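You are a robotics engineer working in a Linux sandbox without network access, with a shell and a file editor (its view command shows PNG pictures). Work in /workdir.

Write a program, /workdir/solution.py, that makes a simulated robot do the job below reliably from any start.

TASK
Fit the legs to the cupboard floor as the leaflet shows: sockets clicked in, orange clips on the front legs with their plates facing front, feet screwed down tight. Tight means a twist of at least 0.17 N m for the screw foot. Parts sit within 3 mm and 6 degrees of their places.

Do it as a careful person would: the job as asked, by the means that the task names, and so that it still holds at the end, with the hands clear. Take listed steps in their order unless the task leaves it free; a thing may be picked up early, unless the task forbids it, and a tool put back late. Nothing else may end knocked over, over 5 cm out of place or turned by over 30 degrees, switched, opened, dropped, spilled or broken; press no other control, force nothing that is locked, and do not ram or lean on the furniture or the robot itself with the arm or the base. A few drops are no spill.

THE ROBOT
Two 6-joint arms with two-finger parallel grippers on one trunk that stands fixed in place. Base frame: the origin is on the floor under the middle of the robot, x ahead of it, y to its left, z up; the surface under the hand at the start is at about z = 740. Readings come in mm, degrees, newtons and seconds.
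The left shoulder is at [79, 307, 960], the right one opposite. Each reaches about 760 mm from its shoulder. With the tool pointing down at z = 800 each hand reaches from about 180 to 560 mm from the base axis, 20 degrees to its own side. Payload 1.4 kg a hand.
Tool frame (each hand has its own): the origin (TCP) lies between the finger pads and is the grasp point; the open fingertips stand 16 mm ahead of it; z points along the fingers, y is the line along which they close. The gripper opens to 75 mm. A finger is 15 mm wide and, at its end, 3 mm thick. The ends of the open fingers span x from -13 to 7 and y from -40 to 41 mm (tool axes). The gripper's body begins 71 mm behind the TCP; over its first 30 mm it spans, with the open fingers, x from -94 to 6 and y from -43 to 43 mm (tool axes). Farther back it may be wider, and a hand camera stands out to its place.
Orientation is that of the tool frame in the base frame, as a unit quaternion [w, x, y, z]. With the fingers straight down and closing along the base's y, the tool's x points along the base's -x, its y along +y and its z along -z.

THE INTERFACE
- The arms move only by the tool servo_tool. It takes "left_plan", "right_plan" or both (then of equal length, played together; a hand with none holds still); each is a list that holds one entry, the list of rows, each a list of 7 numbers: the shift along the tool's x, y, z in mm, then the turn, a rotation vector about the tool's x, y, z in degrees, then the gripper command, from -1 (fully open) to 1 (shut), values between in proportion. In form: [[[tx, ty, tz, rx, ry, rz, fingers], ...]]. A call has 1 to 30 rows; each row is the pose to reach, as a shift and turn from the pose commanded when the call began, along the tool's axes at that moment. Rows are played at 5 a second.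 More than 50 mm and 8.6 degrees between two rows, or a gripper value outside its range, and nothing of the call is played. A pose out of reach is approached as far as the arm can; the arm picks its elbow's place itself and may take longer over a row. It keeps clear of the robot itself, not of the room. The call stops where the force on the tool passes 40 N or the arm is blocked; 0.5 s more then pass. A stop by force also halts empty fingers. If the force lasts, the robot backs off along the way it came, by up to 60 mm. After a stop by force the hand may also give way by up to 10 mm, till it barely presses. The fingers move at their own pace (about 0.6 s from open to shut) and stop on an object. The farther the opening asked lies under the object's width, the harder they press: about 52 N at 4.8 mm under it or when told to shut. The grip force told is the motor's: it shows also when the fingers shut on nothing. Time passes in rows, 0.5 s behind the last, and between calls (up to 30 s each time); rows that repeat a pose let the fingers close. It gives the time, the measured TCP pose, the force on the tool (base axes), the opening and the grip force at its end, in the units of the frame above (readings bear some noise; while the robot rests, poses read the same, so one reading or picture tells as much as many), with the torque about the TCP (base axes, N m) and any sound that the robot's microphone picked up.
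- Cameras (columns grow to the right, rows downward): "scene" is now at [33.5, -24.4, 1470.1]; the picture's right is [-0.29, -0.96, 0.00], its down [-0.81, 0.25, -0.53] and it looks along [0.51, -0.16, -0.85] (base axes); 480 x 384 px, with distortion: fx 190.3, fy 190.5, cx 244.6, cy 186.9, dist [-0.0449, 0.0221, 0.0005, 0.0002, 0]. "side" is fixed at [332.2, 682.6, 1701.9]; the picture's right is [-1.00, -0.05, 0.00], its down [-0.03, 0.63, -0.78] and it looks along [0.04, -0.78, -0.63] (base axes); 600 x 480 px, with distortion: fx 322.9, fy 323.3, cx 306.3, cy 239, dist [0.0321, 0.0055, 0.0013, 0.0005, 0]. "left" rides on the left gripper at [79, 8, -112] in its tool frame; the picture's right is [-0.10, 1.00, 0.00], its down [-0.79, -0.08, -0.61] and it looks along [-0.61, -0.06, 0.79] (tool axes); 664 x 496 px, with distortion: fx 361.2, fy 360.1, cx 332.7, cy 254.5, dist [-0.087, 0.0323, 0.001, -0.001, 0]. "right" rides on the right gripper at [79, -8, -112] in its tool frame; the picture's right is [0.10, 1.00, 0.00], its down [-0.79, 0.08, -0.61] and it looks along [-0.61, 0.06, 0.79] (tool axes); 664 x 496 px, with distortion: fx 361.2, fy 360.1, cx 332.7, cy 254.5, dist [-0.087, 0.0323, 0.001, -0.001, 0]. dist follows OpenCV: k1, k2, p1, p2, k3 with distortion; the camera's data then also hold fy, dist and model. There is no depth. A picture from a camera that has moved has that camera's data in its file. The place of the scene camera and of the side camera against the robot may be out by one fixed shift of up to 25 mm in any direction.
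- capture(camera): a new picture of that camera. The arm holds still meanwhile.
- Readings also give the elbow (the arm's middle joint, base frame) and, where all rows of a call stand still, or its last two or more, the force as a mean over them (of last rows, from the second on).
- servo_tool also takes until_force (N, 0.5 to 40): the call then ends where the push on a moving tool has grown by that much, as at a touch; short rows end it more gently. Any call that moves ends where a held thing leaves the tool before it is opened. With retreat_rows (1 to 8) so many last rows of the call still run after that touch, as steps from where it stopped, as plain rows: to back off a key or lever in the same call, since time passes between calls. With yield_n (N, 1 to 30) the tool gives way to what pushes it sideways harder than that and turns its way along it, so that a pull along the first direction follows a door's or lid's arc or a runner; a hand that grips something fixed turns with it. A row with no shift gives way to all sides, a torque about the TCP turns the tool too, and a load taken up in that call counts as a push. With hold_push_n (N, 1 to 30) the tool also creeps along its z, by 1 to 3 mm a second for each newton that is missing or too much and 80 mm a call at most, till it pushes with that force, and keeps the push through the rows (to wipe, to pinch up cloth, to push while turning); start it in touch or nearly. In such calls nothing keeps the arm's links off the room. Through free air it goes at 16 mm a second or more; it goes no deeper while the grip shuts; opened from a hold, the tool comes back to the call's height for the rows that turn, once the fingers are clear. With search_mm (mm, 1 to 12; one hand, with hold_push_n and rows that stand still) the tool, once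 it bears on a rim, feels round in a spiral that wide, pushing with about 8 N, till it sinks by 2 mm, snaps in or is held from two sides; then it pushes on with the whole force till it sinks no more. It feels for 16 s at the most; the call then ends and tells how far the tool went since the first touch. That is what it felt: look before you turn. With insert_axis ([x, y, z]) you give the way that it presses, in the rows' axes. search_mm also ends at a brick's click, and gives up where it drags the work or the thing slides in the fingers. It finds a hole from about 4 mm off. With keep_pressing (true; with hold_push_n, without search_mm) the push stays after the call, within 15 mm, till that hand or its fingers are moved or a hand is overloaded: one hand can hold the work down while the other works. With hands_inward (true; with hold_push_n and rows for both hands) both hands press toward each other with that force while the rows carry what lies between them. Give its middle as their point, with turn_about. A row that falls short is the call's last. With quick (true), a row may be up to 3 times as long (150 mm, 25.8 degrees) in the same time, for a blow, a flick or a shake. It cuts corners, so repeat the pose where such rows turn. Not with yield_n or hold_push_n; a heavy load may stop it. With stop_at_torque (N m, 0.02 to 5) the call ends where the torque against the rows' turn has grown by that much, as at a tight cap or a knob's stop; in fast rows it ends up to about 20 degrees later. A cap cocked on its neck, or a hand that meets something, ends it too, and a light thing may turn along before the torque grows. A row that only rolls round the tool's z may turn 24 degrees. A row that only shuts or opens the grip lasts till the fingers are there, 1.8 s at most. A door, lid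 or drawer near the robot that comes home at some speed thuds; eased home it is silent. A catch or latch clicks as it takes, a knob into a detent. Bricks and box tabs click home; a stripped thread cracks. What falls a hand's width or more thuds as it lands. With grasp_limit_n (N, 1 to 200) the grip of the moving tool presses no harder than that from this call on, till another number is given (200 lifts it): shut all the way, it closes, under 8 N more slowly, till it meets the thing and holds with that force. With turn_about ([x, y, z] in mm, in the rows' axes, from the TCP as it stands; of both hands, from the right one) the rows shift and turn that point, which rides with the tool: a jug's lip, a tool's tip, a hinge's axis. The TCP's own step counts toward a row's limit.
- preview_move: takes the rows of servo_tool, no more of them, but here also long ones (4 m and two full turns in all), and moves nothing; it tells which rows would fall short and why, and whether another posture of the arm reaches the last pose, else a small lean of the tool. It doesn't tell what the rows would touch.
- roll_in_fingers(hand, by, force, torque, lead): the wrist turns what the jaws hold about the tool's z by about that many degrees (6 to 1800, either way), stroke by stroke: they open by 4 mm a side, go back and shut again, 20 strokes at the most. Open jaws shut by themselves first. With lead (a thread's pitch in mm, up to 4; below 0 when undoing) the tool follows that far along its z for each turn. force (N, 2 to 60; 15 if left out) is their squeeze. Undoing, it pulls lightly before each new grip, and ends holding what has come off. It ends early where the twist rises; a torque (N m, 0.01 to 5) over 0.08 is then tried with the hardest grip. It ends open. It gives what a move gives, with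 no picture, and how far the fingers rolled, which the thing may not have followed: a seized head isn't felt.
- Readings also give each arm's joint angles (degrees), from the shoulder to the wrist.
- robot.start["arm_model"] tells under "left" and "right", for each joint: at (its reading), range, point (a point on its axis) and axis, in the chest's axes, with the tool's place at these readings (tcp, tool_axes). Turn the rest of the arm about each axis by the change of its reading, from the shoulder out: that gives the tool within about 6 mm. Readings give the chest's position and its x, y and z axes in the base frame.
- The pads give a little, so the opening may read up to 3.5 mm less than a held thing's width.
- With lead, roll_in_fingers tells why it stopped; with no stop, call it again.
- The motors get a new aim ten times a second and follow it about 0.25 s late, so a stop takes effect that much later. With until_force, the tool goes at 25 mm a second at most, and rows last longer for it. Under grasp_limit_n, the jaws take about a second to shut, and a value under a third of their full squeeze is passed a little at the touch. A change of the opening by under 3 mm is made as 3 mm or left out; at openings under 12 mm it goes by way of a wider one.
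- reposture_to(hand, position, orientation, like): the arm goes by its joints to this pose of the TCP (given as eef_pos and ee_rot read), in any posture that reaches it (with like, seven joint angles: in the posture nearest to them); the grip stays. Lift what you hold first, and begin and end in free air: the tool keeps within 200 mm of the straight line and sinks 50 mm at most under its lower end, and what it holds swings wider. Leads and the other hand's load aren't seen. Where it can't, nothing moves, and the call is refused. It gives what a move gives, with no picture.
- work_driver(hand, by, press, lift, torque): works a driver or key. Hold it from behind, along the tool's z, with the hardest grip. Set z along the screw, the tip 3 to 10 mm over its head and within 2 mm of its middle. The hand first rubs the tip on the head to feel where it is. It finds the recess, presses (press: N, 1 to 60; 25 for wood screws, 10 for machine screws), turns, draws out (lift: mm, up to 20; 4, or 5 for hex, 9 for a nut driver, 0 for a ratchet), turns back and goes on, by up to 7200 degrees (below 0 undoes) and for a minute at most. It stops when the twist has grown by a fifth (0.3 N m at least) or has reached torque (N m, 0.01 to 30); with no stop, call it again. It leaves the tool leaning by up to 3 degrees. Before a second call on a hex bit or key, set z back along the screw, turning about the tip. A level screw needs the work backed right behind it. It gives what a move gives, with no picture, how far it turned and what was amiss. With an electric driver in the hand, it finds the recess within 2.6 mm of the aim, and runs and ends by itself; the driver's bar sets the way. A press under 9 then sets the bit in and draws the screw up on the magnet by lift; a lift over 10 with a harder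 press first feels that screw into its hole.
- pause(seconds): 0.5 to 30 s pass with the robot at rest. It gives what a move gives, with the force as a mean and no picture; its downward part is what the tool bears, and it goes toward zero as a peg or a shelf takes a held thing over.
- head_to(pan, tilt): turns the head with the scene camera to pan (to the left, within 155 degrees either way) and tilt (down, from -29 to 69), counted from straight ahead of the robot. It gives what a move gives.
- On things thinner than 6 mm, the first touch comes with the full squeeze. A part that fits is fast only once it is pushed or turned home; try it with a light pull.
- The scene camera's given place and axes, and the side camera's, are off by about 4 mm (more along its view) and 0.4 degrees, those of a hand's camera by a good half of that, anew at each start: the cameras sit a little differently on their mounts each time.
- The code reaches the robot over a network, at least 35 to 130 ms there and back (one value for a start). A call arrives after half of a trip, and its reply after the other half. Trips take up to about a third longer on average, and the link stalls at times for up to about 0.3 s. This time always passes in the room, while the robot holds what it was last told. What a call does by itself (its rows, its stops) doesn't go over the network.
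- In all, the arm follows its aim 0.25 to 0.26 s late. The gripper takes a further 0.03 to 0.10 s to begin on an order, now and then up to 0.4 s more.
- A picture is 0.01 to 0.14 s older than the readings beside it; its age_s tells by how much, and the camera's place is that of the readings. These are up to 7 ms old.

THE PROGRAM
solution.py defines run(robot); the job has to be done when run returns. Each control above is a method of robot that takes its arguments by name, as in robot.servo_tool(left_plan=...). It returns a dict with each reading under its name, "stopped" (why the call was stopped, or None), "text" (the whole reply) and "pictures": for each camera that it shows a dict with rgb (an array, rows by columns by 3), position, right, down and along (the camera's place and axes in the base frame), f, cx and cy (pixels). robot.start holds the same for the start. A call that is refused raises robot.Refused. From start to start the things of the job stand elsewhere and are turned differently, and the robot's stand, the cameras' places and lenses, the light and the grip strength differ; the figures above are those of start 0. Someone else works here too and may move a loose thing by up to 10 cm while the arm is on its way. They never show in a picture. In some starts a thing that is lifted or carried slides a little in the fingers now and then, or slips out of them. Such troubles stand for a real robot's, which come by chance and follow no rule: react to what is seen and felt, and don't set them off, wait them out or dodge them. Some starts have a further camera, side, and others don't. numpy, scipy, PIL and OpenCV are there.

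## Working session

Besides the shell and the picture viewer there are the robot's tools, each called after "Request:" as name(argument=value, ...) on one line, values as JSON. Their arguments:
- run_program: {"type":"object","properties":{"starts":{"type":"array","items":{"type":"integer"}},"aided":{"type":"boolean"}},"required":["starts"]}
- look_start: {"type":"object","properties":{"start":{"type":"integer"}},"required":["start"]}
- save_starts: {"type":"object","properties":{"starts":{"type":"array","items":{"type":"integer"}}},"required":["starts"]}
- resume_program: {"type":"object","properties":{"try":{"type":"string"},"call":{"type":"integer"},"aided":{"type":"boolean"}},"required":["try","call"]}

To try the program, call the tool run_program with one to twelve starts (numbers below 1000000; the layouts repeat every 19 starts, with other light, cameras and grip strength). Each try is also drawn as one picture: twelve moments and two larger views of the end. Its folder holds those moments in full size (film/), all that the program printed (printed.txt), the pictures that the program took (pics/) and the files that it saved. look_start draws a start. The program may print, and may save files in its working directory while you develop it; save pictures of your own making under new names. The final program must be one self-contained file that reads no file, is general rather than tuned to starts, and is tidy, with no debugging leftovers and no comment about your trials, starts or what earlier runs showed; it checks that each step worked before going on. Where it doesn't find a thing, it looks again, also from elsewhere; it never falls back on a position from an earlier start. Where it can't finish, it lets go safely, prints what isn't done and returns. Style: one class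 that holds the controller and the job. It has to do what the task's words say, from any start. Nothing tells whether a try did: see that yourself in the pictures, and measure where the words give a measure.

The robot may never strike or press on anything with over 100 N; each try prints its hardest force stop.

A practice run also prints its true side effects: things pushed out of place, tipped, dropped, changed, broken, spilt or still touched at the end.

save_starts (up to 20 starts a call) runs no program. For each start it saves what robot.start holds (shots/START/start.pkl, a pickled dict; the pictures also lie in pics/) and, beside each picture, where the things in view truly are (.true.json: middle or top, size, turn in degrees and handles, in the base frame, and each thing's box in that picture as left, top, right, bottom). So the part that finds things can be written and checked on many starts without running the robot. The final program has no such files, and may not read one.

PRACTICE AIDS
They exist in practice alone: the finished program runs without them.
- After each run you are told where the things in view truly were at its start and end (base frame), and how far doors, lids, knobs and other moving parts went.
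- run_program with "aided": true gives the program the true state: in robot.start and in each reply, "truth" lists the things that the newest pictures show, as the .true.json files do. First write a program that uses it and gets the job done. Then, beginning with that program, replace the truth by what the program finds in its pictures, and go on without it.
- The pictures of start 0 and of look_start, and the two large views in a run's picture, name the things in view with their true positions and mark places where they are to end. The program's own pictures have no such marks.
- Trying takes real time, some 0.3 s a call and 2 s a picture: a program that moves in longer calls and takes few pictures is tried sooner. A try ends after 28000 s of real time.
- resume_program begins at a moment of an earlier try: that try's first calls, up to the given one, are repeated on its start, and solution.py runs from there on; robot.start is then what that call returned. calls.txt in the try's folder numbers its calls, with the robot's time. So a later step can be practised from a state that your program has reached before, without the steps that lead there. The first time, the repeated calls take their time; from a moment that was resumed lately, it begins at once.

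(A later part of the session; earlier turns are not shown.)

View /workdir/tmp/a.png

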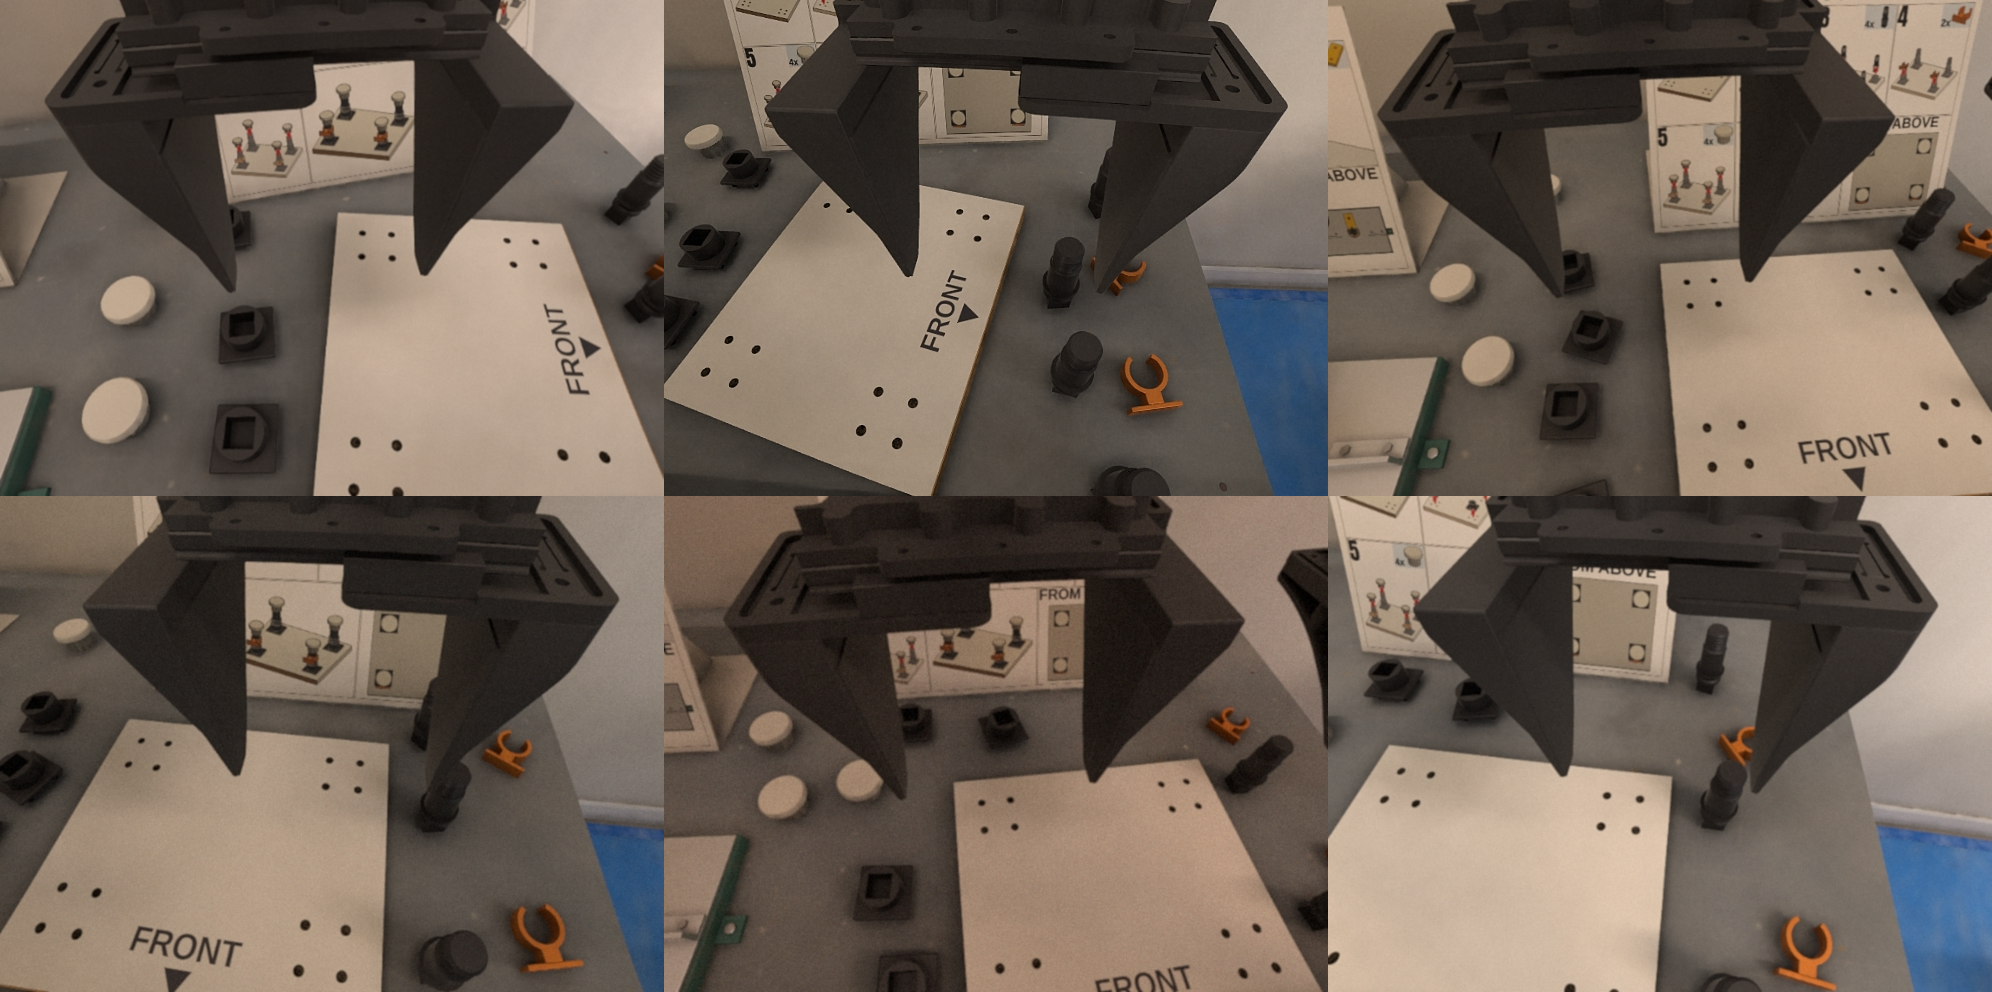

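```bash
cd /workdir; ls runs runs/*; python3 -c "
from PIL import Image
ims=[Image.open(f'runs/002_start13/pics/000_{c}.png') for c in ['scene','right','left','side']]
W=Image.new('RGB',(664*2,496*2))
for i,im in enumerate(ims): W.paste(im,((i%2)*664,(i//2)*496))
W.save('tmp/a.png')
"; python3 -c "import cv2,scipy,numpy;print(cv2.__version__,scipy.__version__,numpy.__version__)"; python3 -c "import matplotlib"; free -g; which gcc g++
```

```text
runs:
002_start13

runs/002_start13:
pics
4.12.0 1.16.1 2.3.5
               total        used        free      shared  buff/cache   available
Mem:               3           0           3           0           0           3
Swap:              0           0           0Traceback (most recent call last):
  File "<string>", line 1, in <module>
    import matplotlib
ModuleNotFoundError: No module named 'matplotlib'
which: no gcc in (/usr/local/sbin:/usr/local/bin:/usr/sbin:/usr/bin:/sbin:/bin)
which: no g++ in (/usr/local/sbin:/usr/local/bin:/usr/sbin:/usr/bin:/sbin:/bin)
```

View /workdir/tmp/a.png

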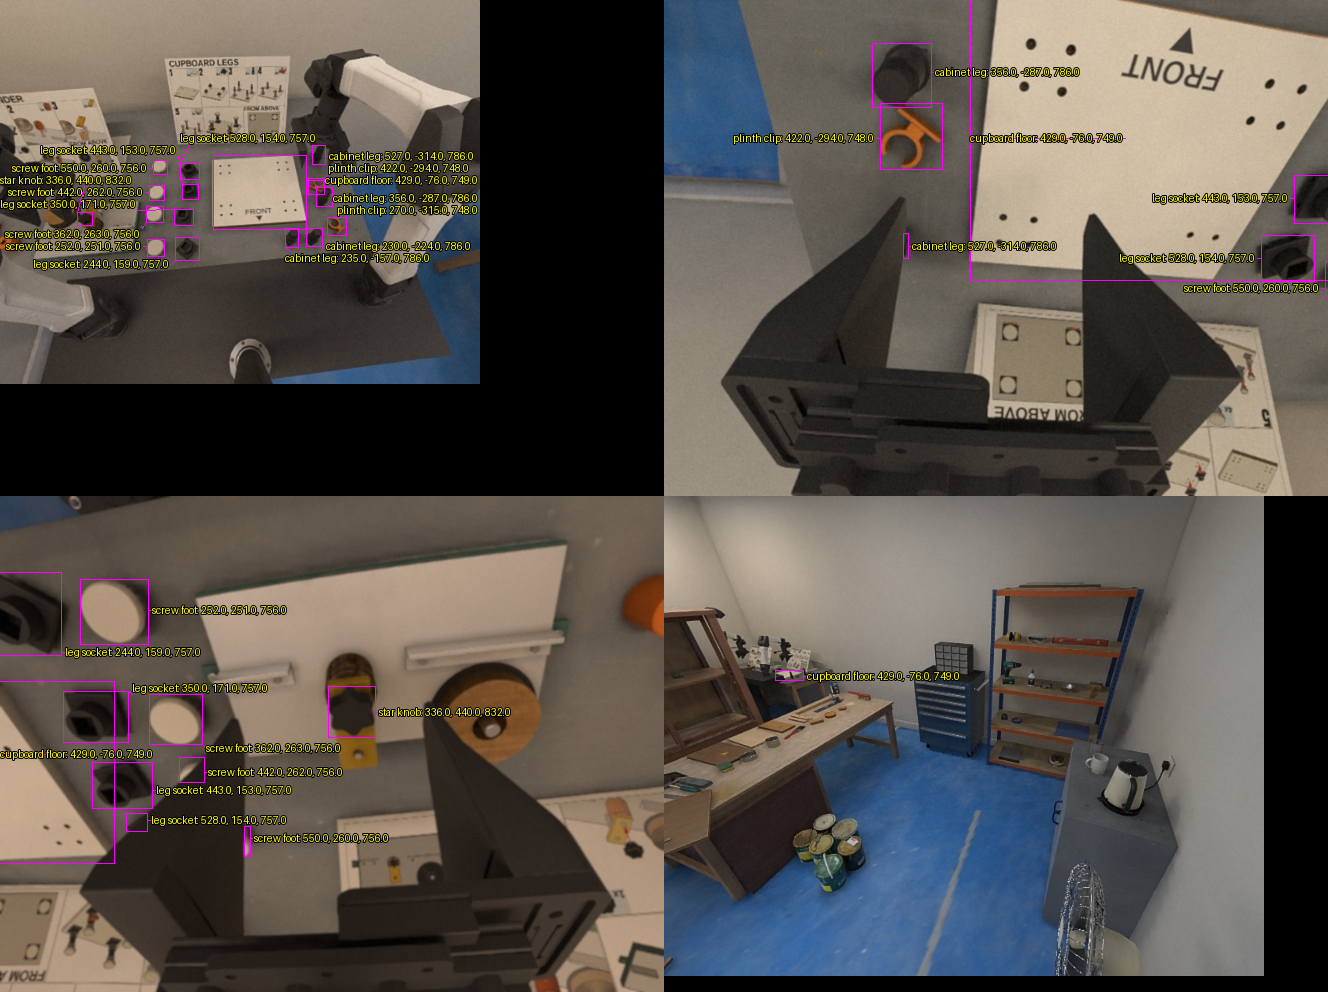

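```bash
cd /workdir; cat > solution.py <<'E'
import numpy as np, os, sys, pickle, time
from scipy.spatial.transform import Rotation as Rot
def qR(q): return Rot.from_quat([q[1],q[2],q[3],q[0]]).as_matrix()
def down(yaw=0,pitch=0):
    return Rot.from_euler('ZY',[yaw,-pitch],degrees=True).as_matrix()@np.diag([-1.,1,-1])
class C:
    def __init__(s,r): s.r=r; s.s=dict(r.start); s.g={'left':-1,'right':-1}
    def pose(s,h): return np.array(s.s[h+'_eef_pos']),qR(s.s[h+'_ee_rot'])
    def move(s,h,p,R,**k):
        p0,R0=s.pose(h); d=R0.T@(np.array(p)-p0); w=Rot.from_matrix(R0.T@R).as_rotvec(degrees=True)
        n=int(max(2,np.linalg.norm(d)/30+1,np.linalg.norm(w)/7+1))
        rows=[[*(d*i/n),*(w*i/n),s.g[h]] for i in range(1,n+1)]
        o=s.r.servo_tool(**{h+'_plan':[[list(map(float,x)) for x in rows]]},**k); s.s.update(o)
        print('move',h,np.round(p),'->',o[h+'_eef_pos'],o[h+'_joint angles'],o['stopped'],o['clock'],list(o['pictures']))
        return o
def run(robot):
    print(os.getcwd(),os.listdir('.'),os.path.exists('/workdir/shots'),sys.version, os.cpu_count())
    print([a for a in dir(robot) if not a.startswith('_')])
    c=C(robot)
    o=c.move('right',[450,-120,980],down(0,20))
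    print(o['text']); print({k:v for k,v in o.items() if k not in('text','pictures')})
    o=c.move('right',[560,-80,960],down(0,55))
    o=robot.capture(camera='right'); print(o['text']); print({k:v for k,v in o.items() if k not in('text','pictures')})
    for y,z in [(-160,1000),(0,1000),(0,900),(-160,900)]:
        c.move('right',[620 if z>950 else 590,y,z],down(0,60))
        robot.capture(camera='right')
    o=robot.preview_move(right_plan=[[[0,0,300,0,0,0,-1]]]); print(o)
E
```

```text
(no output)
```

Request:
run_program(starts=[13], aided=true)

```text
start 13: the program ran to its end; ended at 10 s after 12 calls; force stops 0; side effects: none; picture: runs/003_start13/film.png
truly, at the start (base frame, mm): cupboard floor middle [429.0, -76.0, 749.0], turned -92.0 degrees; cabinet leg middle [230.0, -224.0, 786.0], turned -139.0 degrees; cabinet leg middle [235.0, -157.0, 786.0], turned -72.0 degrees; cabinet leg middle [356.0, -287.0, 786.0], turned -94.0 degrees; cabinet leg middle [527.0, -314.0, 786.0], turned -83.0 degrees; plinth clip middle [270.0, -315.0, 748.0], turned -56.0 degrees; plinth clip middle [422.0, -294.0, 748.0], turned -127.0 degrees; leg socket middle [244.0, 159.0, 757.0], turned -42.0 degrees; screw foot middle [252.0, 251.0, 756.0], turned -167.0 degrees; leg socket middle [350.0, 171.0, 757.0], turned -100.0 degrees; screw foot middle [362.0, 263.0, 756.0], turned -168.0 degrees; leg socket middle [443.0, 153.0, 757.0], turned -84.0 degrees; screw foot middle [550.0, 260.0, 756.0], turned -58.0 degrees; leg socket middle [528.0, 154.0, 757.0], turned -62.0 degrees; screw foot middle [442.0, 262.0, 756.0], turned 62.0 degrees; star knob middle [336.0, 440.0, 832.0], turned -90.0 degrees
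truly, at the end (base frame, mm): cupboard floor middle [429.0, -76.0, 749.0], turned -92.0 degrees; cabinet leg middle [230.0, -224.0, 786.0], turned -139.0 degrees; cabinet leg middle [235.0, -157.0, 786.0], turned -72.0 degrees; cabinet leg middle [356.0, -287.0, 786.0], turned -94.0 degrees; cabinet leg middle [527.0, -314.0, 786.0], turned -83.0 degrees; plinth clip middle [270.0, -315.0, 748.0], turned -56.0 degrees; plinth clip middle [422.0, -294.0, 748.0], turned -127.0 degrees; leg socket middle [244.0, 159.0, 757.0], turned -42.0 degrees; screw foot middle [252.0, 251.0, 756.0], turned -167.0 degrees; leg socket middle [350.0, 171.0, 757.0], turned -100.0 degrees; screw foot middle [362.0, 263.0, 756.0], turned -168.0 degrees; leg socket middle [443.0, 153.0, 757.0], turned -84.0 degrees; screw foot middle [550.0, 260.0, 756.0], turned -58.0 degrees; leg socket middle [528.0, 154.0, 757.0], turned -62.0 degrees; screw foot middle [442.0, 262.0, 756.0], turned 62.0 degrees; star knob middle [336.0, 440.0, 832.0], turned -90.0 degrees
rees; no clear posture reaches the last pose from here)', 'right hand would fall short': 'row 1 (row 1: the arm is stretched; short by 97.0 mm and 0.0 degrees; no clear posture reaches the last pose from here)', 'truth': [{'name': 'cupboard floor', 'centre': [429.0, -76.0, 749.0], 'size': [300.0, 259.0, 18.0], 'yaw': -92.0, 'tilt': 0, 'foot_top_z': [740.0, 758.0]}, {'name': 'cabinet leg', 'centre': [230.0, -224.0, 786.0], 'size': [35.0, 35.0, 92.0], 'yaw': -139.0, 'tilt': 0, 'foot_top_z': [740.0, 832.0]}, {'name': 'cabinet leg', 'centre': [235.0, -157.0, 786.0], 'size': [35.0, 35.0, 92.0], 'yaw': -72.0, 'tilt': 0, 'foot_top_z': [740.0, 832.0]}, {'name': 'cabinet leg', 'centre': [356.0, -287.0, 786.0], 'size': [35.0, 35.0, 92.0],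 'yaw': -94.0, 'tilt': 0, 'foot_top_z': [740.0, 832.0]}, {'name': 'cabinet leg', 'centre': [527.0, -314.0, 786.0], 'size': [35.0, 35.0, 92.0], 'yaw': -83.0, 'tilt': 0, 'foot_top_z': [740.0, 832.0]}, {'name': 'plinth clip', 'centre': [270.0, -315.0, 748.0], 'size': [44.0, 46.0, 16.0], 'yaw': -56.0, 'tilt': 0, 'foot_top_z': [740.0, 756.0]}, {'name': 'plinth clip', 'centre': [422.0, -294.0, 748.0], 'size': [44.0, 46.0, 16.0], 'yaw': -127.0, 'tilt': 0, 'foot_top_z': [740.0, 756.0]}, {'name': 'leg socket', 'centre': [244.0, 159.0, 757.0], 'size': [52.0, 52.0, 35.0], 'yaw': -42.0, 'tilt': 0, 'foot_top_z': [740.0, 775.0]}, {'name': 'screw foot', 'centre': [252.0, 251.0, 756.0], 'size': [50.0, 50.0, 32.0], 'yaw': -167.0, 'tilt': 0, 'foot_top_z': [740.0, 772.0]}, {'name': 'leg socket', 'centre': [350.0, 171.0, 757.0], 'size': [52.0, 52.0, 35.0], 'yaw': -100.0, 'tilt': 0, 'foot_top_z': [740.0, 775.0]}, {'name': 'screw foot', 'centre': [362.0, 263.0, 756.0], 'size': [50.0, 50.0, 32.0], 'yaw': -168.0, 'tilt': 0, 'foot_top_z': [740.0, 772.0]}, {'name': 'leg socket', 'centre': [443.0, 153.0, 757.0], 'size': [52.0, 52.0, 35.0], 'yaw': -84.0, 'tilt': 0, 'foot_top_z': [740.0, 775.0]}, {'name': 'screw foot', 'centre': [550.0, 260.0, 756.0], 'size': [50.0, 50.0, 32.0], 'yaw': -58.0, 'tilt': 0, 'foot_top_z': [740.0, 772.0]}, {'name': 'leg socket', 'centre': [528.0, 154.0, 757.0], 'size': [52.0, 52.0, 35.0], 'yaw': -62.0, 'tilt': 0, 'foot_top_z': [740.0, 775.0]}, {'name': 'screw foot', 'centre': [442.0, 262.0, 756.0], 'size': [50.0, 50.0, 32.0], 'yaw': 62.0, 'tilt': 0, 'foot_top_z': [740.0, 772.0]}, {'name': 'star knob', 'centre': [336.0, 440.0, 832.0], 'size': [36.0, 31.0, 23.0], 'yaw': -90.0, 'tilt': 0, 'foot_top_z': [821.0, 844.0]}], 'pictures': {}}
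```

```bash
cd /workdir; ls runs/003_start13 runs/003_start13/*/; cut -c1-1200 runs/003_start13/printed.txt | grep -v "^{'stopped"; grep "^{'stopped" runs/003_start13/printed.txt | cut -c1-700; cat runs/003_start13/calls.txt
```

```text
runs/003_start13:
calls.txt
film
film.png
pics
printed.txt
solution.py

runs/003_start13/film/:
00_0s.png
01_0s.png
02_0s.png
03_7s.png
04_7s.png
05_7s.png
06_7s.png
07_7s.png
08_7s.png
09_10s.png
10_10s.png
11_10s.png

runs/003_start13/pics/:
000_left.json
000_left.png
000_right.json
000_right.png
000_scene.json
000_scene.png
000_side.json
000_side.png
003_right.json
003_right.png
005_right.json
005_right.png
008_right.json
008_right.png
010_right.json
010_right.png
012_right.json
012_right.png
/workdir/runs/003_start13 ['.link', 'solution.py', 'printed.txt', 'pics'] True 3.13.15 (main, Aug  5 2026, 12:25:43) [GCC 15.3.0] 2
['Refused', 'start']
move right [ 450 -120  980] -> [448.7, -119.8, 980.2] [25.7, 27.3, 0.0, 70.2, 64.5, 98.3, 24.2] None 1.6 []
clock: 1.6
left_eef_pos: [279.3, 439.4, 957.4]
left_ee_rot: [-0.002, -0.001, 1.0, 0.004]
left_contact_force: [0.1, -0.3, 0.0]
left_ft_torque: [0.03, -0.02, -0.01]
left_gripper_width: 75.0
left_grasp_force: 0.0
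left_joint angles: [-27.6, 5.9, 0.0, 103.6, 70.5, 90.4, -27.6]
left_elbow: [102.0, 322.1, 1222.9]
right_eef_pos: [448.7, -119.8, 980.2]
right_ee_rot: [0.172, -0.001, 0.985, 0.001]
right_contact_force: [4.1, 2.2, 2.1]
right_ft_torque: [-0.02, 0.08, 0.02]
right_gripper_width: 75.0
right_grasp_force: 0.0
right_joint angles: [25.7, 27.3, 0.0, 70.2, 64.5, 98.3, 24.2]
right_elbow: [187.1, -239.2, 1194.9]
right joints allow a turn about the tool's z of: [90.0, -150.0]
chest position: [0.0, -0.0, 959.9]
chest axes: [[1.0, 0.0, 0.0], [0.0, 1.0, 0.0], [0.0, 0.0, 1.0]]
head pan, tilt: [-6.0, 59.9]
move right [560 -80 960] -> [561.7, -80.8, 960.9] [29.4, 28.0, 0.0, 88.4, 12.3, 113.9, 17.8] None 3.4 []
taken
move right [ 620 -160 1000] -> [619.6, -161.2, 998.3] [17.6, 28.6, 0.0, 82.7, 10.1, 105.1, 9.0] None 4.8 []
move right [ 620    0 1000] -> [619.9, 2.1, 1001.4] [34.5, 49.7, 0.0, 46.2, 29.1, 119.1, 18.8] None 6.6 []
move right [590   0 900] -> [590.6, -0.7, 900.0] [36.3, 45.1, 0.0, 77.8, 2.2, 120.9, 19.9] None 8.0 []
move right [ 590 -160  900] -> [588.9, -158.8, 898.2] [19.2, 30.1, 0.0, 104.6, -12.8, 106.8, 10.1] None 9.8 []
{'stopped': None, 'clock': 1.6, 'left_eef_pos': [279.3, 439.4, 957.4], 'left_ee_rot': [-0.002, -0.001, 1.0, 0.004], 'left_contact_force': [0.1, -0.3, 0.0], 'left_ft_torque': [0.03, -0.02, -0.01], 'left_gripper_width': 75.0, 'left_grasp_force': 0.0, 'left_joint angles': [-27.6, 5.9, 0.0, 103.6, 70.5, 90.4, -27.6], 'left_elbow': [102.0, 322.1, 1222.9], 'right_eef_pos': [448.7, -119.8, 980.2], 'right_ee_rot': [0.172, -0.001, 0.985, 0.001], 'right_contact_force': [4.1, 2.2, 2.1], 'right_ft_torque': [-0.02, 0.08, 0.02], 'right_gripper_width': 75.0, 'right_grasp_force': 0.0, 'right_joint angles': [25.7, 27.3, 0.0, 70.2, 64.5, 98.3, 24.2], 'right_elbow': [187.1, -239.2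, 1194.9], "right joints allow
{'stopped': None, 'taken': '', 'truth': [{'name': 'cupboard floor', 'centre': [429.0, -76.0, 749.0], 'size': [300.0, 259.0, 18.0], 'yaw': -92.0, 'tilt': 0, 'foot_top_z': [740.0, 758.0]}, {'name': 'cabinet leg', 'centre': [230.0, -224.0, 786.0], 'size': [35.0, 35.0, 92.0], 'yaw': -139.0, 'tilt': 0, 'foot_top_z': [740.0, 832.0]}, {'name': 'cabinet leg', 'centre': [235.0, -157.0, 786.0], 'size': [35.0, 35.0, 92.0], 'yaw': -72.0, 'tilt': 0, 'foot_top_z': [740.0, 832.0]}, {'name': 'cabinet leg', 'centre': [356.0, -287.0, 786.0], 'size': [35.0, 35.0, 92.0], 'yaw': -94.0, 'tilt': 0, 'foot_top_z': [740.0, 832.0]}, {'name': 'cabinet leg', 'centre': [527.0, -314.0, 786.0], 'size': [35.0, 35.0, 92.0], 
{'stopped': None, 'text': 'right hand would fall short: row 1 (row 1: the arm is stretched; short by 97.0 mm and 0.0 degrees; no clear posture reaches the last pose from here)', 'right hand would fall short': 'row 1 (row 1: the arm is stretched; short by 97.0 mm and 0.0 degrees; no clear posture reaches the last pose from here)', 'truth': [{'name': 'cupboard floor', 'centre': [429.0, -76.0, 749.0], 'size': [300.0, 259.0, 18.0], 'yaw': -92.0, 'tilt': 0, 'foot_top_z': [740.0, 758.0]}, {'name': 'cabinet leg', 'centre': [230.0, -224.0, 786.0], 'size': [35.0, 35.0, 92.0], 'yaw': -139.0, 'tilt': 0, 'foot_top_z': [740.0, 832.0]}, {'name': 'cabinet leg', 'centre': [235.0, -157.0, 786.0], 'size': [35
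1 1.6 s servo_tool
2 3.4 s servo_tool
3 3.4 s capture
4 4.8 s servo_tool
5 4.8 s capture
6 6.6 s servo_tool
7 6.6 s capture
8 8.0 s servo_tool
9 8.1 s capture
10 9.8 s servo_tool
11 9.9 s capture
12 9.9 s preview_move
```

```bash
cd /workdir; python3 -c "
from PIL import Image
ims=[Image.open(f'runs/003_start13/pics/{c}_right.png') for c in ['003','005','008','010','012']]
W=Image.new('RGB',(664*3,496*2))
for i,im in enumerate(ims): W.paste(im.rotate(180),((i%3)*664,(i//3)*496))
W.save('tmp/a.png')
"
```

```text
(no output)
```

View /workdir/tmp/a.png

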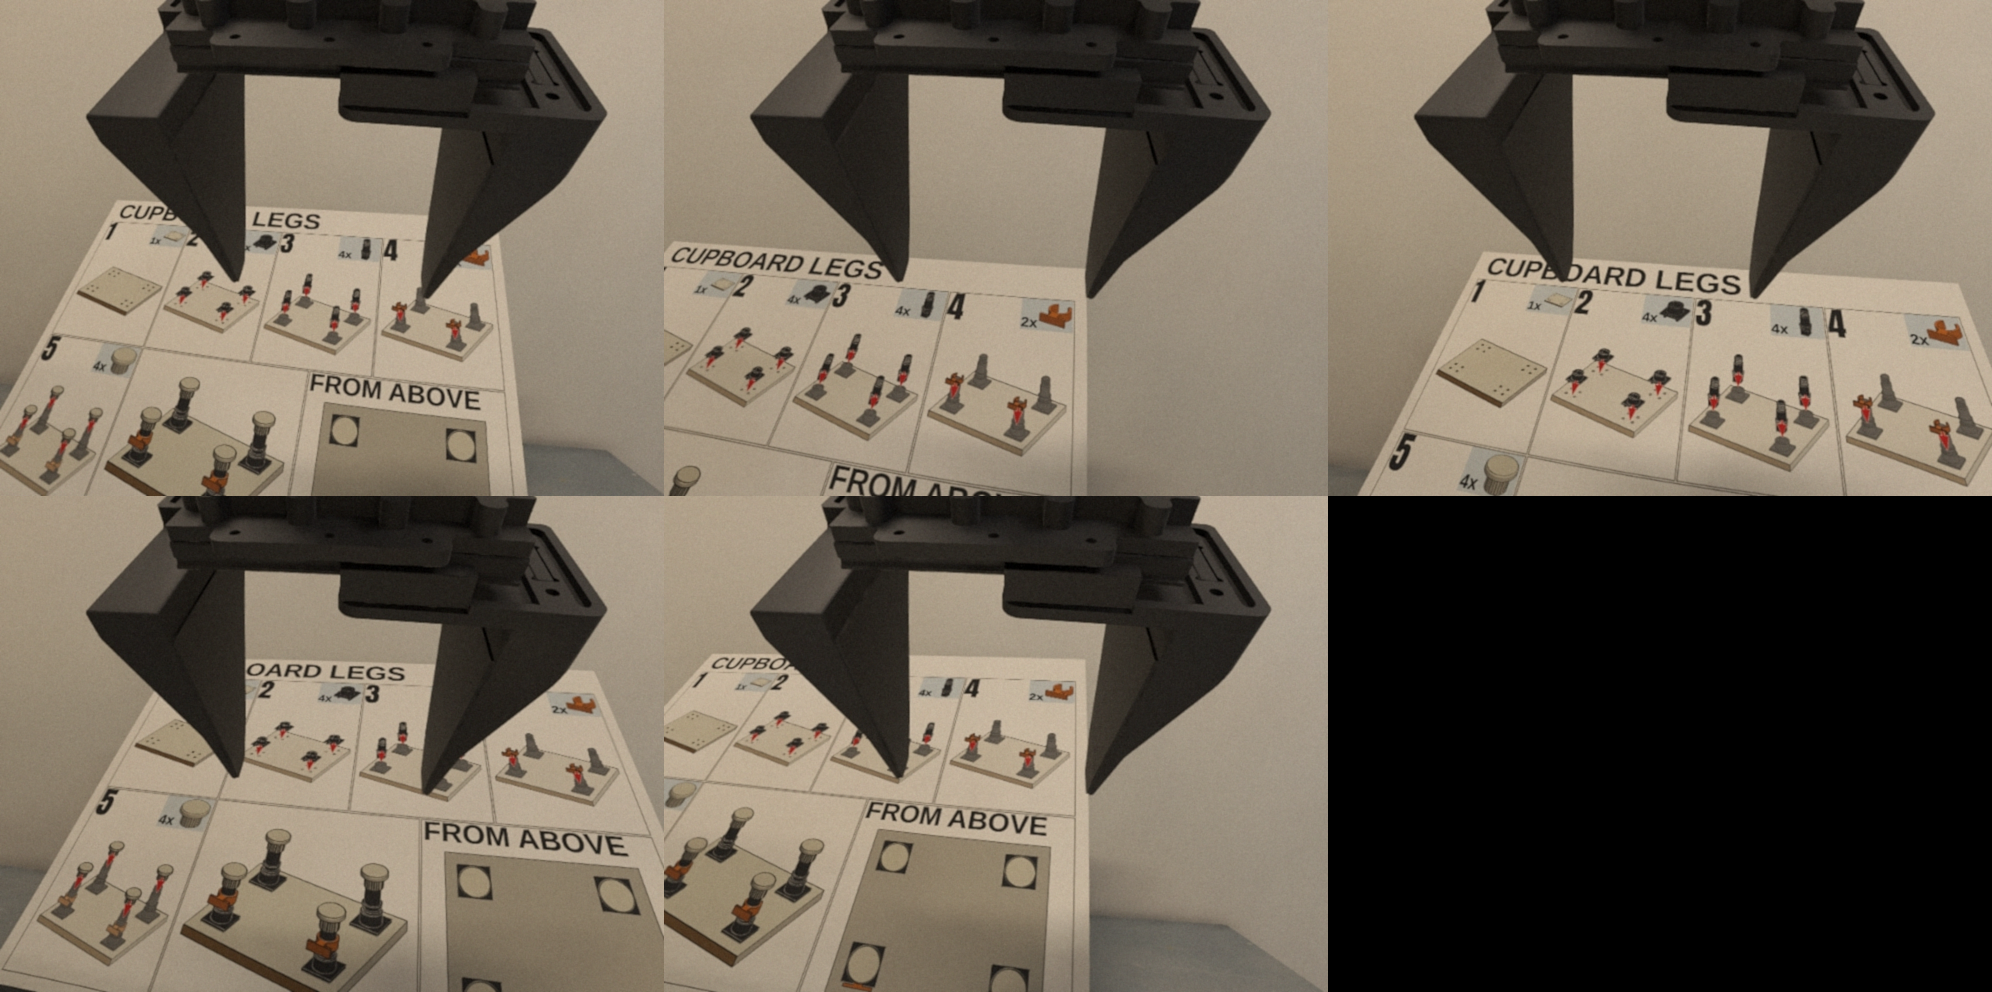

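```bash
cd /workdir; mkdir -p dev; cat > dev/base.py <<'E'
import numpy as np, os, sys, pickle, time
from scipy.spatial.transform import Rotation as Rot
def qR(q): return Rot.from_quat([q[1],q[2],q[3],q[0]]).as_matrix()
def down(yaw=0,pitch=0):
    return Rot.from_euler('ZY',[yaw,-pitch],degrees=True).as_matrix()@np.diag([-1.,1,-1])
class C:
    def __init__(s,r): s.r=r; s.s=dict(r.start); s.g={'left':-1,'right':-1}; s.n=0
    def pose(s,h): return np.array(s.s[h+'_eef_pos']),qR(s.s[h+'_ee_rot'])
    def move(s,h,p,R,step=30,**k):
        p0,R0=s.pose(h); d=R0.T@(np.array(p)-p0); w=Rot.from_matrix(R0.T@R).as_rotvec(degrees=True)
        n=min(30,int(max(2,np.linalg.norm(d)/step+1,np.linalg.norm(w)/7+1)))
        rows=[[*(d*i/n),*(w*i/n),s.g[h]] for i in range(1,n+1)]
        o=s.r.servo_tool(**{h+'_plan':[[list(map(float,x)) for x in rows]]},**k); s.s.update(o)
        print('move',h,np.round(p),'->',o[h+'_eef_pos'],o[h+'_joint angles'],o[h+'_contact_force'],o['stopped'],o['clock'])
        return o
    def snap(s,h,tag=''):
        o=s.r.capture(camera=h); pic=o['pictures'][h]
        d={k:v for k,v in s.s.items() if k not in('pictures','text','arm_model')}
        d['pic']=pic; d['hand']=h; d['tag']=tag; d['truth']=o.get('truth')
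        os.makedirs('snaps',exist_ok=True)
        pickle.dump(d,open(f'snaps/{s.n:03d}.pkl','wb')); s.n+=1
        return pic
E
cat > solution.py <<'E'
import sys; sys.path.insert(0,'/workdir/dev')
from base import *
def run(robot):
    c=C(robot)
    def look(h,tgt,yaw,pitch,dist,ang=18):
        R=down(yaw,pitch); s=1 if h=='left' else -1
        ray=np.array([-np.sin(np.radians(ang)),0,np.cos(np.radians(ang))])
        p=np.array(tgt)-R@(np.array([79,0,-112])+ray*dist)
        c.move(h,p,R); c.snap(h)
    c.move('right',[450,-120,980],down(0,20))
    look('right',[700,-60,815],0,35,175)
    look('right',[705,-150,815],0,35,175)
    look('right',[745,-170,920],0,35,175)
    c.move('right',[450,-250,980],down(0,20))
    look('right',[527,-314,790],0,50,200,15)
    look('right',[527,-314,800],0,30,170,15)
    look('right',[527,-314,830],0,-5,140,15)
    look('right',[422,-294,756],0,-5,240,15)
    c.move('right',[380,-250,980],down(0,0))
    c.move('left',[380,250,980],down(0,0))
    look('left',[528,154,757],0,50,200,15)
    look('left',[528,154,765],0,20,170,15)
    look('left',[443,153,775],0,-10,150,12)
    c.move('left',[480,250,900],down(0,20))
    look('left',[550,260,757],0,50,200,15)
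    c.move('left',[380,250,980],down(0,0))
    c.move('left',[330,400,980],down(0,0))
    for p,yw in [([429,-76,1000],0),([470,-120,950],30),([400,-30,950],-30),([480,-76,900],60),([420,-100,900],-50)]:
        c.move('right',p,down(yw,0)); c.snap('right','board')
E
cat > dev/mont.py <<'E'
import sys,pickle,glob,numpy as np
from PIL import Image,ImageDraw
def mont(ims,cols,out='/workdir/tmp/a.png',labels=None):
    ims=[Image.fromarray(i) if isinstance(i,np.ndarray) else i for i in ims]
    w=max(i.width for i in ims);h=max(i.height for i in ims)
    W=Image.new('RGB',(w*min(cols,len(ims)),h*((len(ims)+cols-1)//cols)))
    for k,i in enumerate(ims):
        W.paste(i,((k%cols)*w,(k//cols)*h))
        if labels: ImageDraw.Draw(W).text(((k%cols)*w+3,(k//cols)*h+3),str(labels[k]),fill=(255,255,0))
    W.save(out)
def load(run,n):
    d=glob.glob(f'/workdir/runs/{int(run):03d}_*')[0]
    return pickle.load(open(f'{d}/snaps/{n:03d}.pkl','rb'))
def gam(a,g=0.55): return (255*(a/255.)**g).astype(np.uint8)
E
```

```text
(no output)
```

Request:
run_program(starts=[13])

```text
start 13: the program ran to its end; ended at 38 s after 39 calls; force stops 0; side effects: none; picture: runs/004_start13/film.png
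truly, at the start (base frame, mm): cupboard floor middle [429.0, -76.0, 749.0], turned -92.0 degrees; cabinet leg middle [230.0, -224.0, 786.0], turned -139.0 degrees; cabinet leg middle [235.0, -157.0, 786.0], turned -72.0 degrees; cabinet leg middle [356.0, -287.0, 786.0], turned -94.0 degrees; cabinet leg middle [527.0, -314.0, 786.0], turned -83.0 degrees; plinth clip middle [270.0, -315.0, 748.0], turned -56.0 degrees; plinth clip middle [422.0, -294.0, 748.0], turned -127.0 degrees; leg socket middle [244.0, 159.0, 757.0], turned -42.0 degrees; screw foot middle [252.0, 251.0, 756.0], turned -167.0 degrees; leg socket middle [350.0, 171.0, 757.0], turned -100.0 degrees; screw foot middle [362.0, 263.0, 756.0], turned -168.0 degrees; leg socket middle [443.0, 153.0, 757.0], turned -84.0 degrees; screw foot middle [550.0, 260.0, 756.0], turned -58.0 degrees; leg socket middle [528.0, 154.0, 757.0], turned -62.0 degrees; screw foot middle [442.0, 262.0, 756.0], turned 62.0 degrees; star knob middle [336.0, 440.0, 832.0], turned -90.0 degrees
truly, at the end (base frame, mm): cupboard floor middle [429.0, -76.0, 749.0], turned -92.0 degrees; cabinet leg middle [230.0, -224.0, 786.0], turned -139.0 degrees; cabinet leg middle [235.0, -157.0, 786.0], turned -72.0 degrees; cabinet leg middle [356.0, -287.0, 786.0], turned -94.0 degrees; cabinet leg middle [527.0, -314.0, 786.0], turned -83.0 degrees; plinth clip middle [270.0, -315.0, 748.0], turned -56.0 degrees; plinth clip middle [422.0, -294.0, 748.0], turned -127.0 degrees; leg socket middle [244.0, 159.0, 757.0], turned -42.0 degrees; screw foot middle [252.0, 251.0, 756.0], turned -167.0 degrees; leg socket middle [350.0, 171.0, 757.0], turned -100.0 degrees; screw foot middle [362.0, 263.0, 756.0], turned -168.0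 degrees; leg socket middle [443.0, 153.0, 757.0], turned -84.0 degrees; screw foot middle [550.0, 260.0, 756.0], turned -58.0 degrees; leg socket middle [528.0, 154.0, 757.0], turned -62.0 degrees; screw foot middle [442.0, 262.0, 756.0], turned 62.0 degrees; star knob middle [336.0, 440.0, 832.0], turned -90.0 degrees
, 0.0, 14.7, 69.4, 101.1, 20.5] [-1.1, -0.9, 0.6] None 4.2
move right [ 734. -170.  979.] -> [597.2, -92.1, 916.7] [22.8, 68.4, 0.0, 14.2, 69.7, 101.0, 20.4] [-0.5, 0.3, 0.6] None 5.0
move right [ 450 -250  980] -> [450.2, -250.2, 979.1] [7.7, 17.7, 0.0, 84.2, 58.2, 92.9, 7.2] [6.0, 1.7, 1.6] None 7.2
move right [ 482. -314.  863.] -> [483.5, -313.1, 864.3] [-2.5, 12.7, 0.0, 131.7, -14.1, 87.7, -1.9] [0.6, 1.0, 0.1] None 8.8
move right [ 531. -314.  863.] -> [530.3, -314.1, 862.1] [-2.1, 30.5, 0.0, 95.6, 23.7, 88.6, -1.7] [-5.7, -0.9, -0.2] None 10.0
move right [ 572. -314.  849.] -> [558.1, -314.8, 852.6] [-1.7, 70.6, 0.0, 22.0, 81.2, 89.8, -1.5] [-5.3, -0.4, 0.8] None 11.6
move right [ 449. -294.  874.] -> [449.1, -293.6, 873.7] [0.9, 44.8, 0.0, 67.7, 72.8, 90.1, 0.8] [6.6, -0.4, -0.1] None 13.1
move right [ 380 -250  980] -> [380.3, -249.8, 979.8] [7.8, 21.0, 0.0, 79.6, 79.1, 90.0, 7.9] [0.3, 0.1, -0.4] None 14.7
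move left [380 250 980] -> [380.8, 249.8, 980.6] [7.7, 21.0, 0.0, 79.4, 79.1, 89.8, 7.6] [-5.9, 0.9, -2.7] None 16.8
move left [483. 154. 830.] -> [480.8, 154.9, 830.3] [24.3, 23.2, 0.0, 126.5, -16.8, 108.5, 16.2] [0.1, 0.6, 1.6] None 19.0
move left [543. 154. 826.] -> [544.2, 154.7, 825.1] [17.3, 49.8, 0.0, 68.6, 42.2, 95.9, 16.2] [-7.5, 1.8, 0.2] None 20.6
move left [496. 153. 801.] -> [528.6, 145.0, 801.2] [16.4, 77.4, 0.0, 20.8, 80.2, 88.5, 16.2] [-6.1, 2.5, -0.9] None 22.2
move left [480 250 900] -> [461.8, 253.4, 909.7] [7.2, 28.7, 0.0, 83.7, 55.3, 93.4, 6.9] [6.0, -1.2, 0.7] None 24.1
move left [505. 260. 830.] -> [510.5, 260.5, 833.1] [6.3, 22.8, 0.0, 127.8, -21.1, 94.6, 4.2] [-4.5, -0.3, 2.2] None 25.8
move left [380 250 980] -> [378.8, 250.7, 978.8] [8.0, 21.1, 0.0, 79.9, 79.2, 90.4, 7.5] [-4.4, 0.8, -0.7] None 28.1
move left [330 400 980] -> [329.2, 400.1, 979.0] [-17.6, 12.3, 0.0, 91.1, 76.5, 90.3, -17.4] [4.0, 1.3, 0.5] None 29.8
move right [ 429  -76 1000] -> [405.8, -157.0, 990.3] [20.1, 33.6, 0.0, 58.5, 87.4, 89.8, 20.1] [-5.3, -1.4, -2.5] None 31.2
move right [ 470 -120  950] -> [416.7, -150.2, 981.5] [21.0, 37.5, 0.0, 54.3, 87.8, 90.1, 15.4] [-5.3, -1.4, -1.9] None 32.2
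move right [400 -30 950] -> [398.5, -29.9, 950.5] [33.3, 43.3, 0.0, 51.6, 84.8, 89.7, 62.9] [-5.6, -3.6, -1.9] None 34.0
move right [480 -76 900] -> [419.7, -42.9, 935.3] [32.0, 51.8, 0.0, 39.9, 87.9, 89.8, 37.8] [-0.3, 0.5, -0.2] None 35.4
move right [ 420 -100  900] -> [419.9, -100.5, 898.6] [23.1, 35.4, 0.0, 76.7, 68.0, 89.9, 73.1] [4.3, 2.6, 1.2] None 37.5
```

```bash
cd /workdir; python3 -c "
import sys; sys.path.insert(0,'dev')
from mont import *
ims=[gam(load(4,n)['pic']['rgb'][::-1,::-1][216:]) for n in range(11)]
mont(ims,3,labels=range(11))
"
```

```text
(no output)
```

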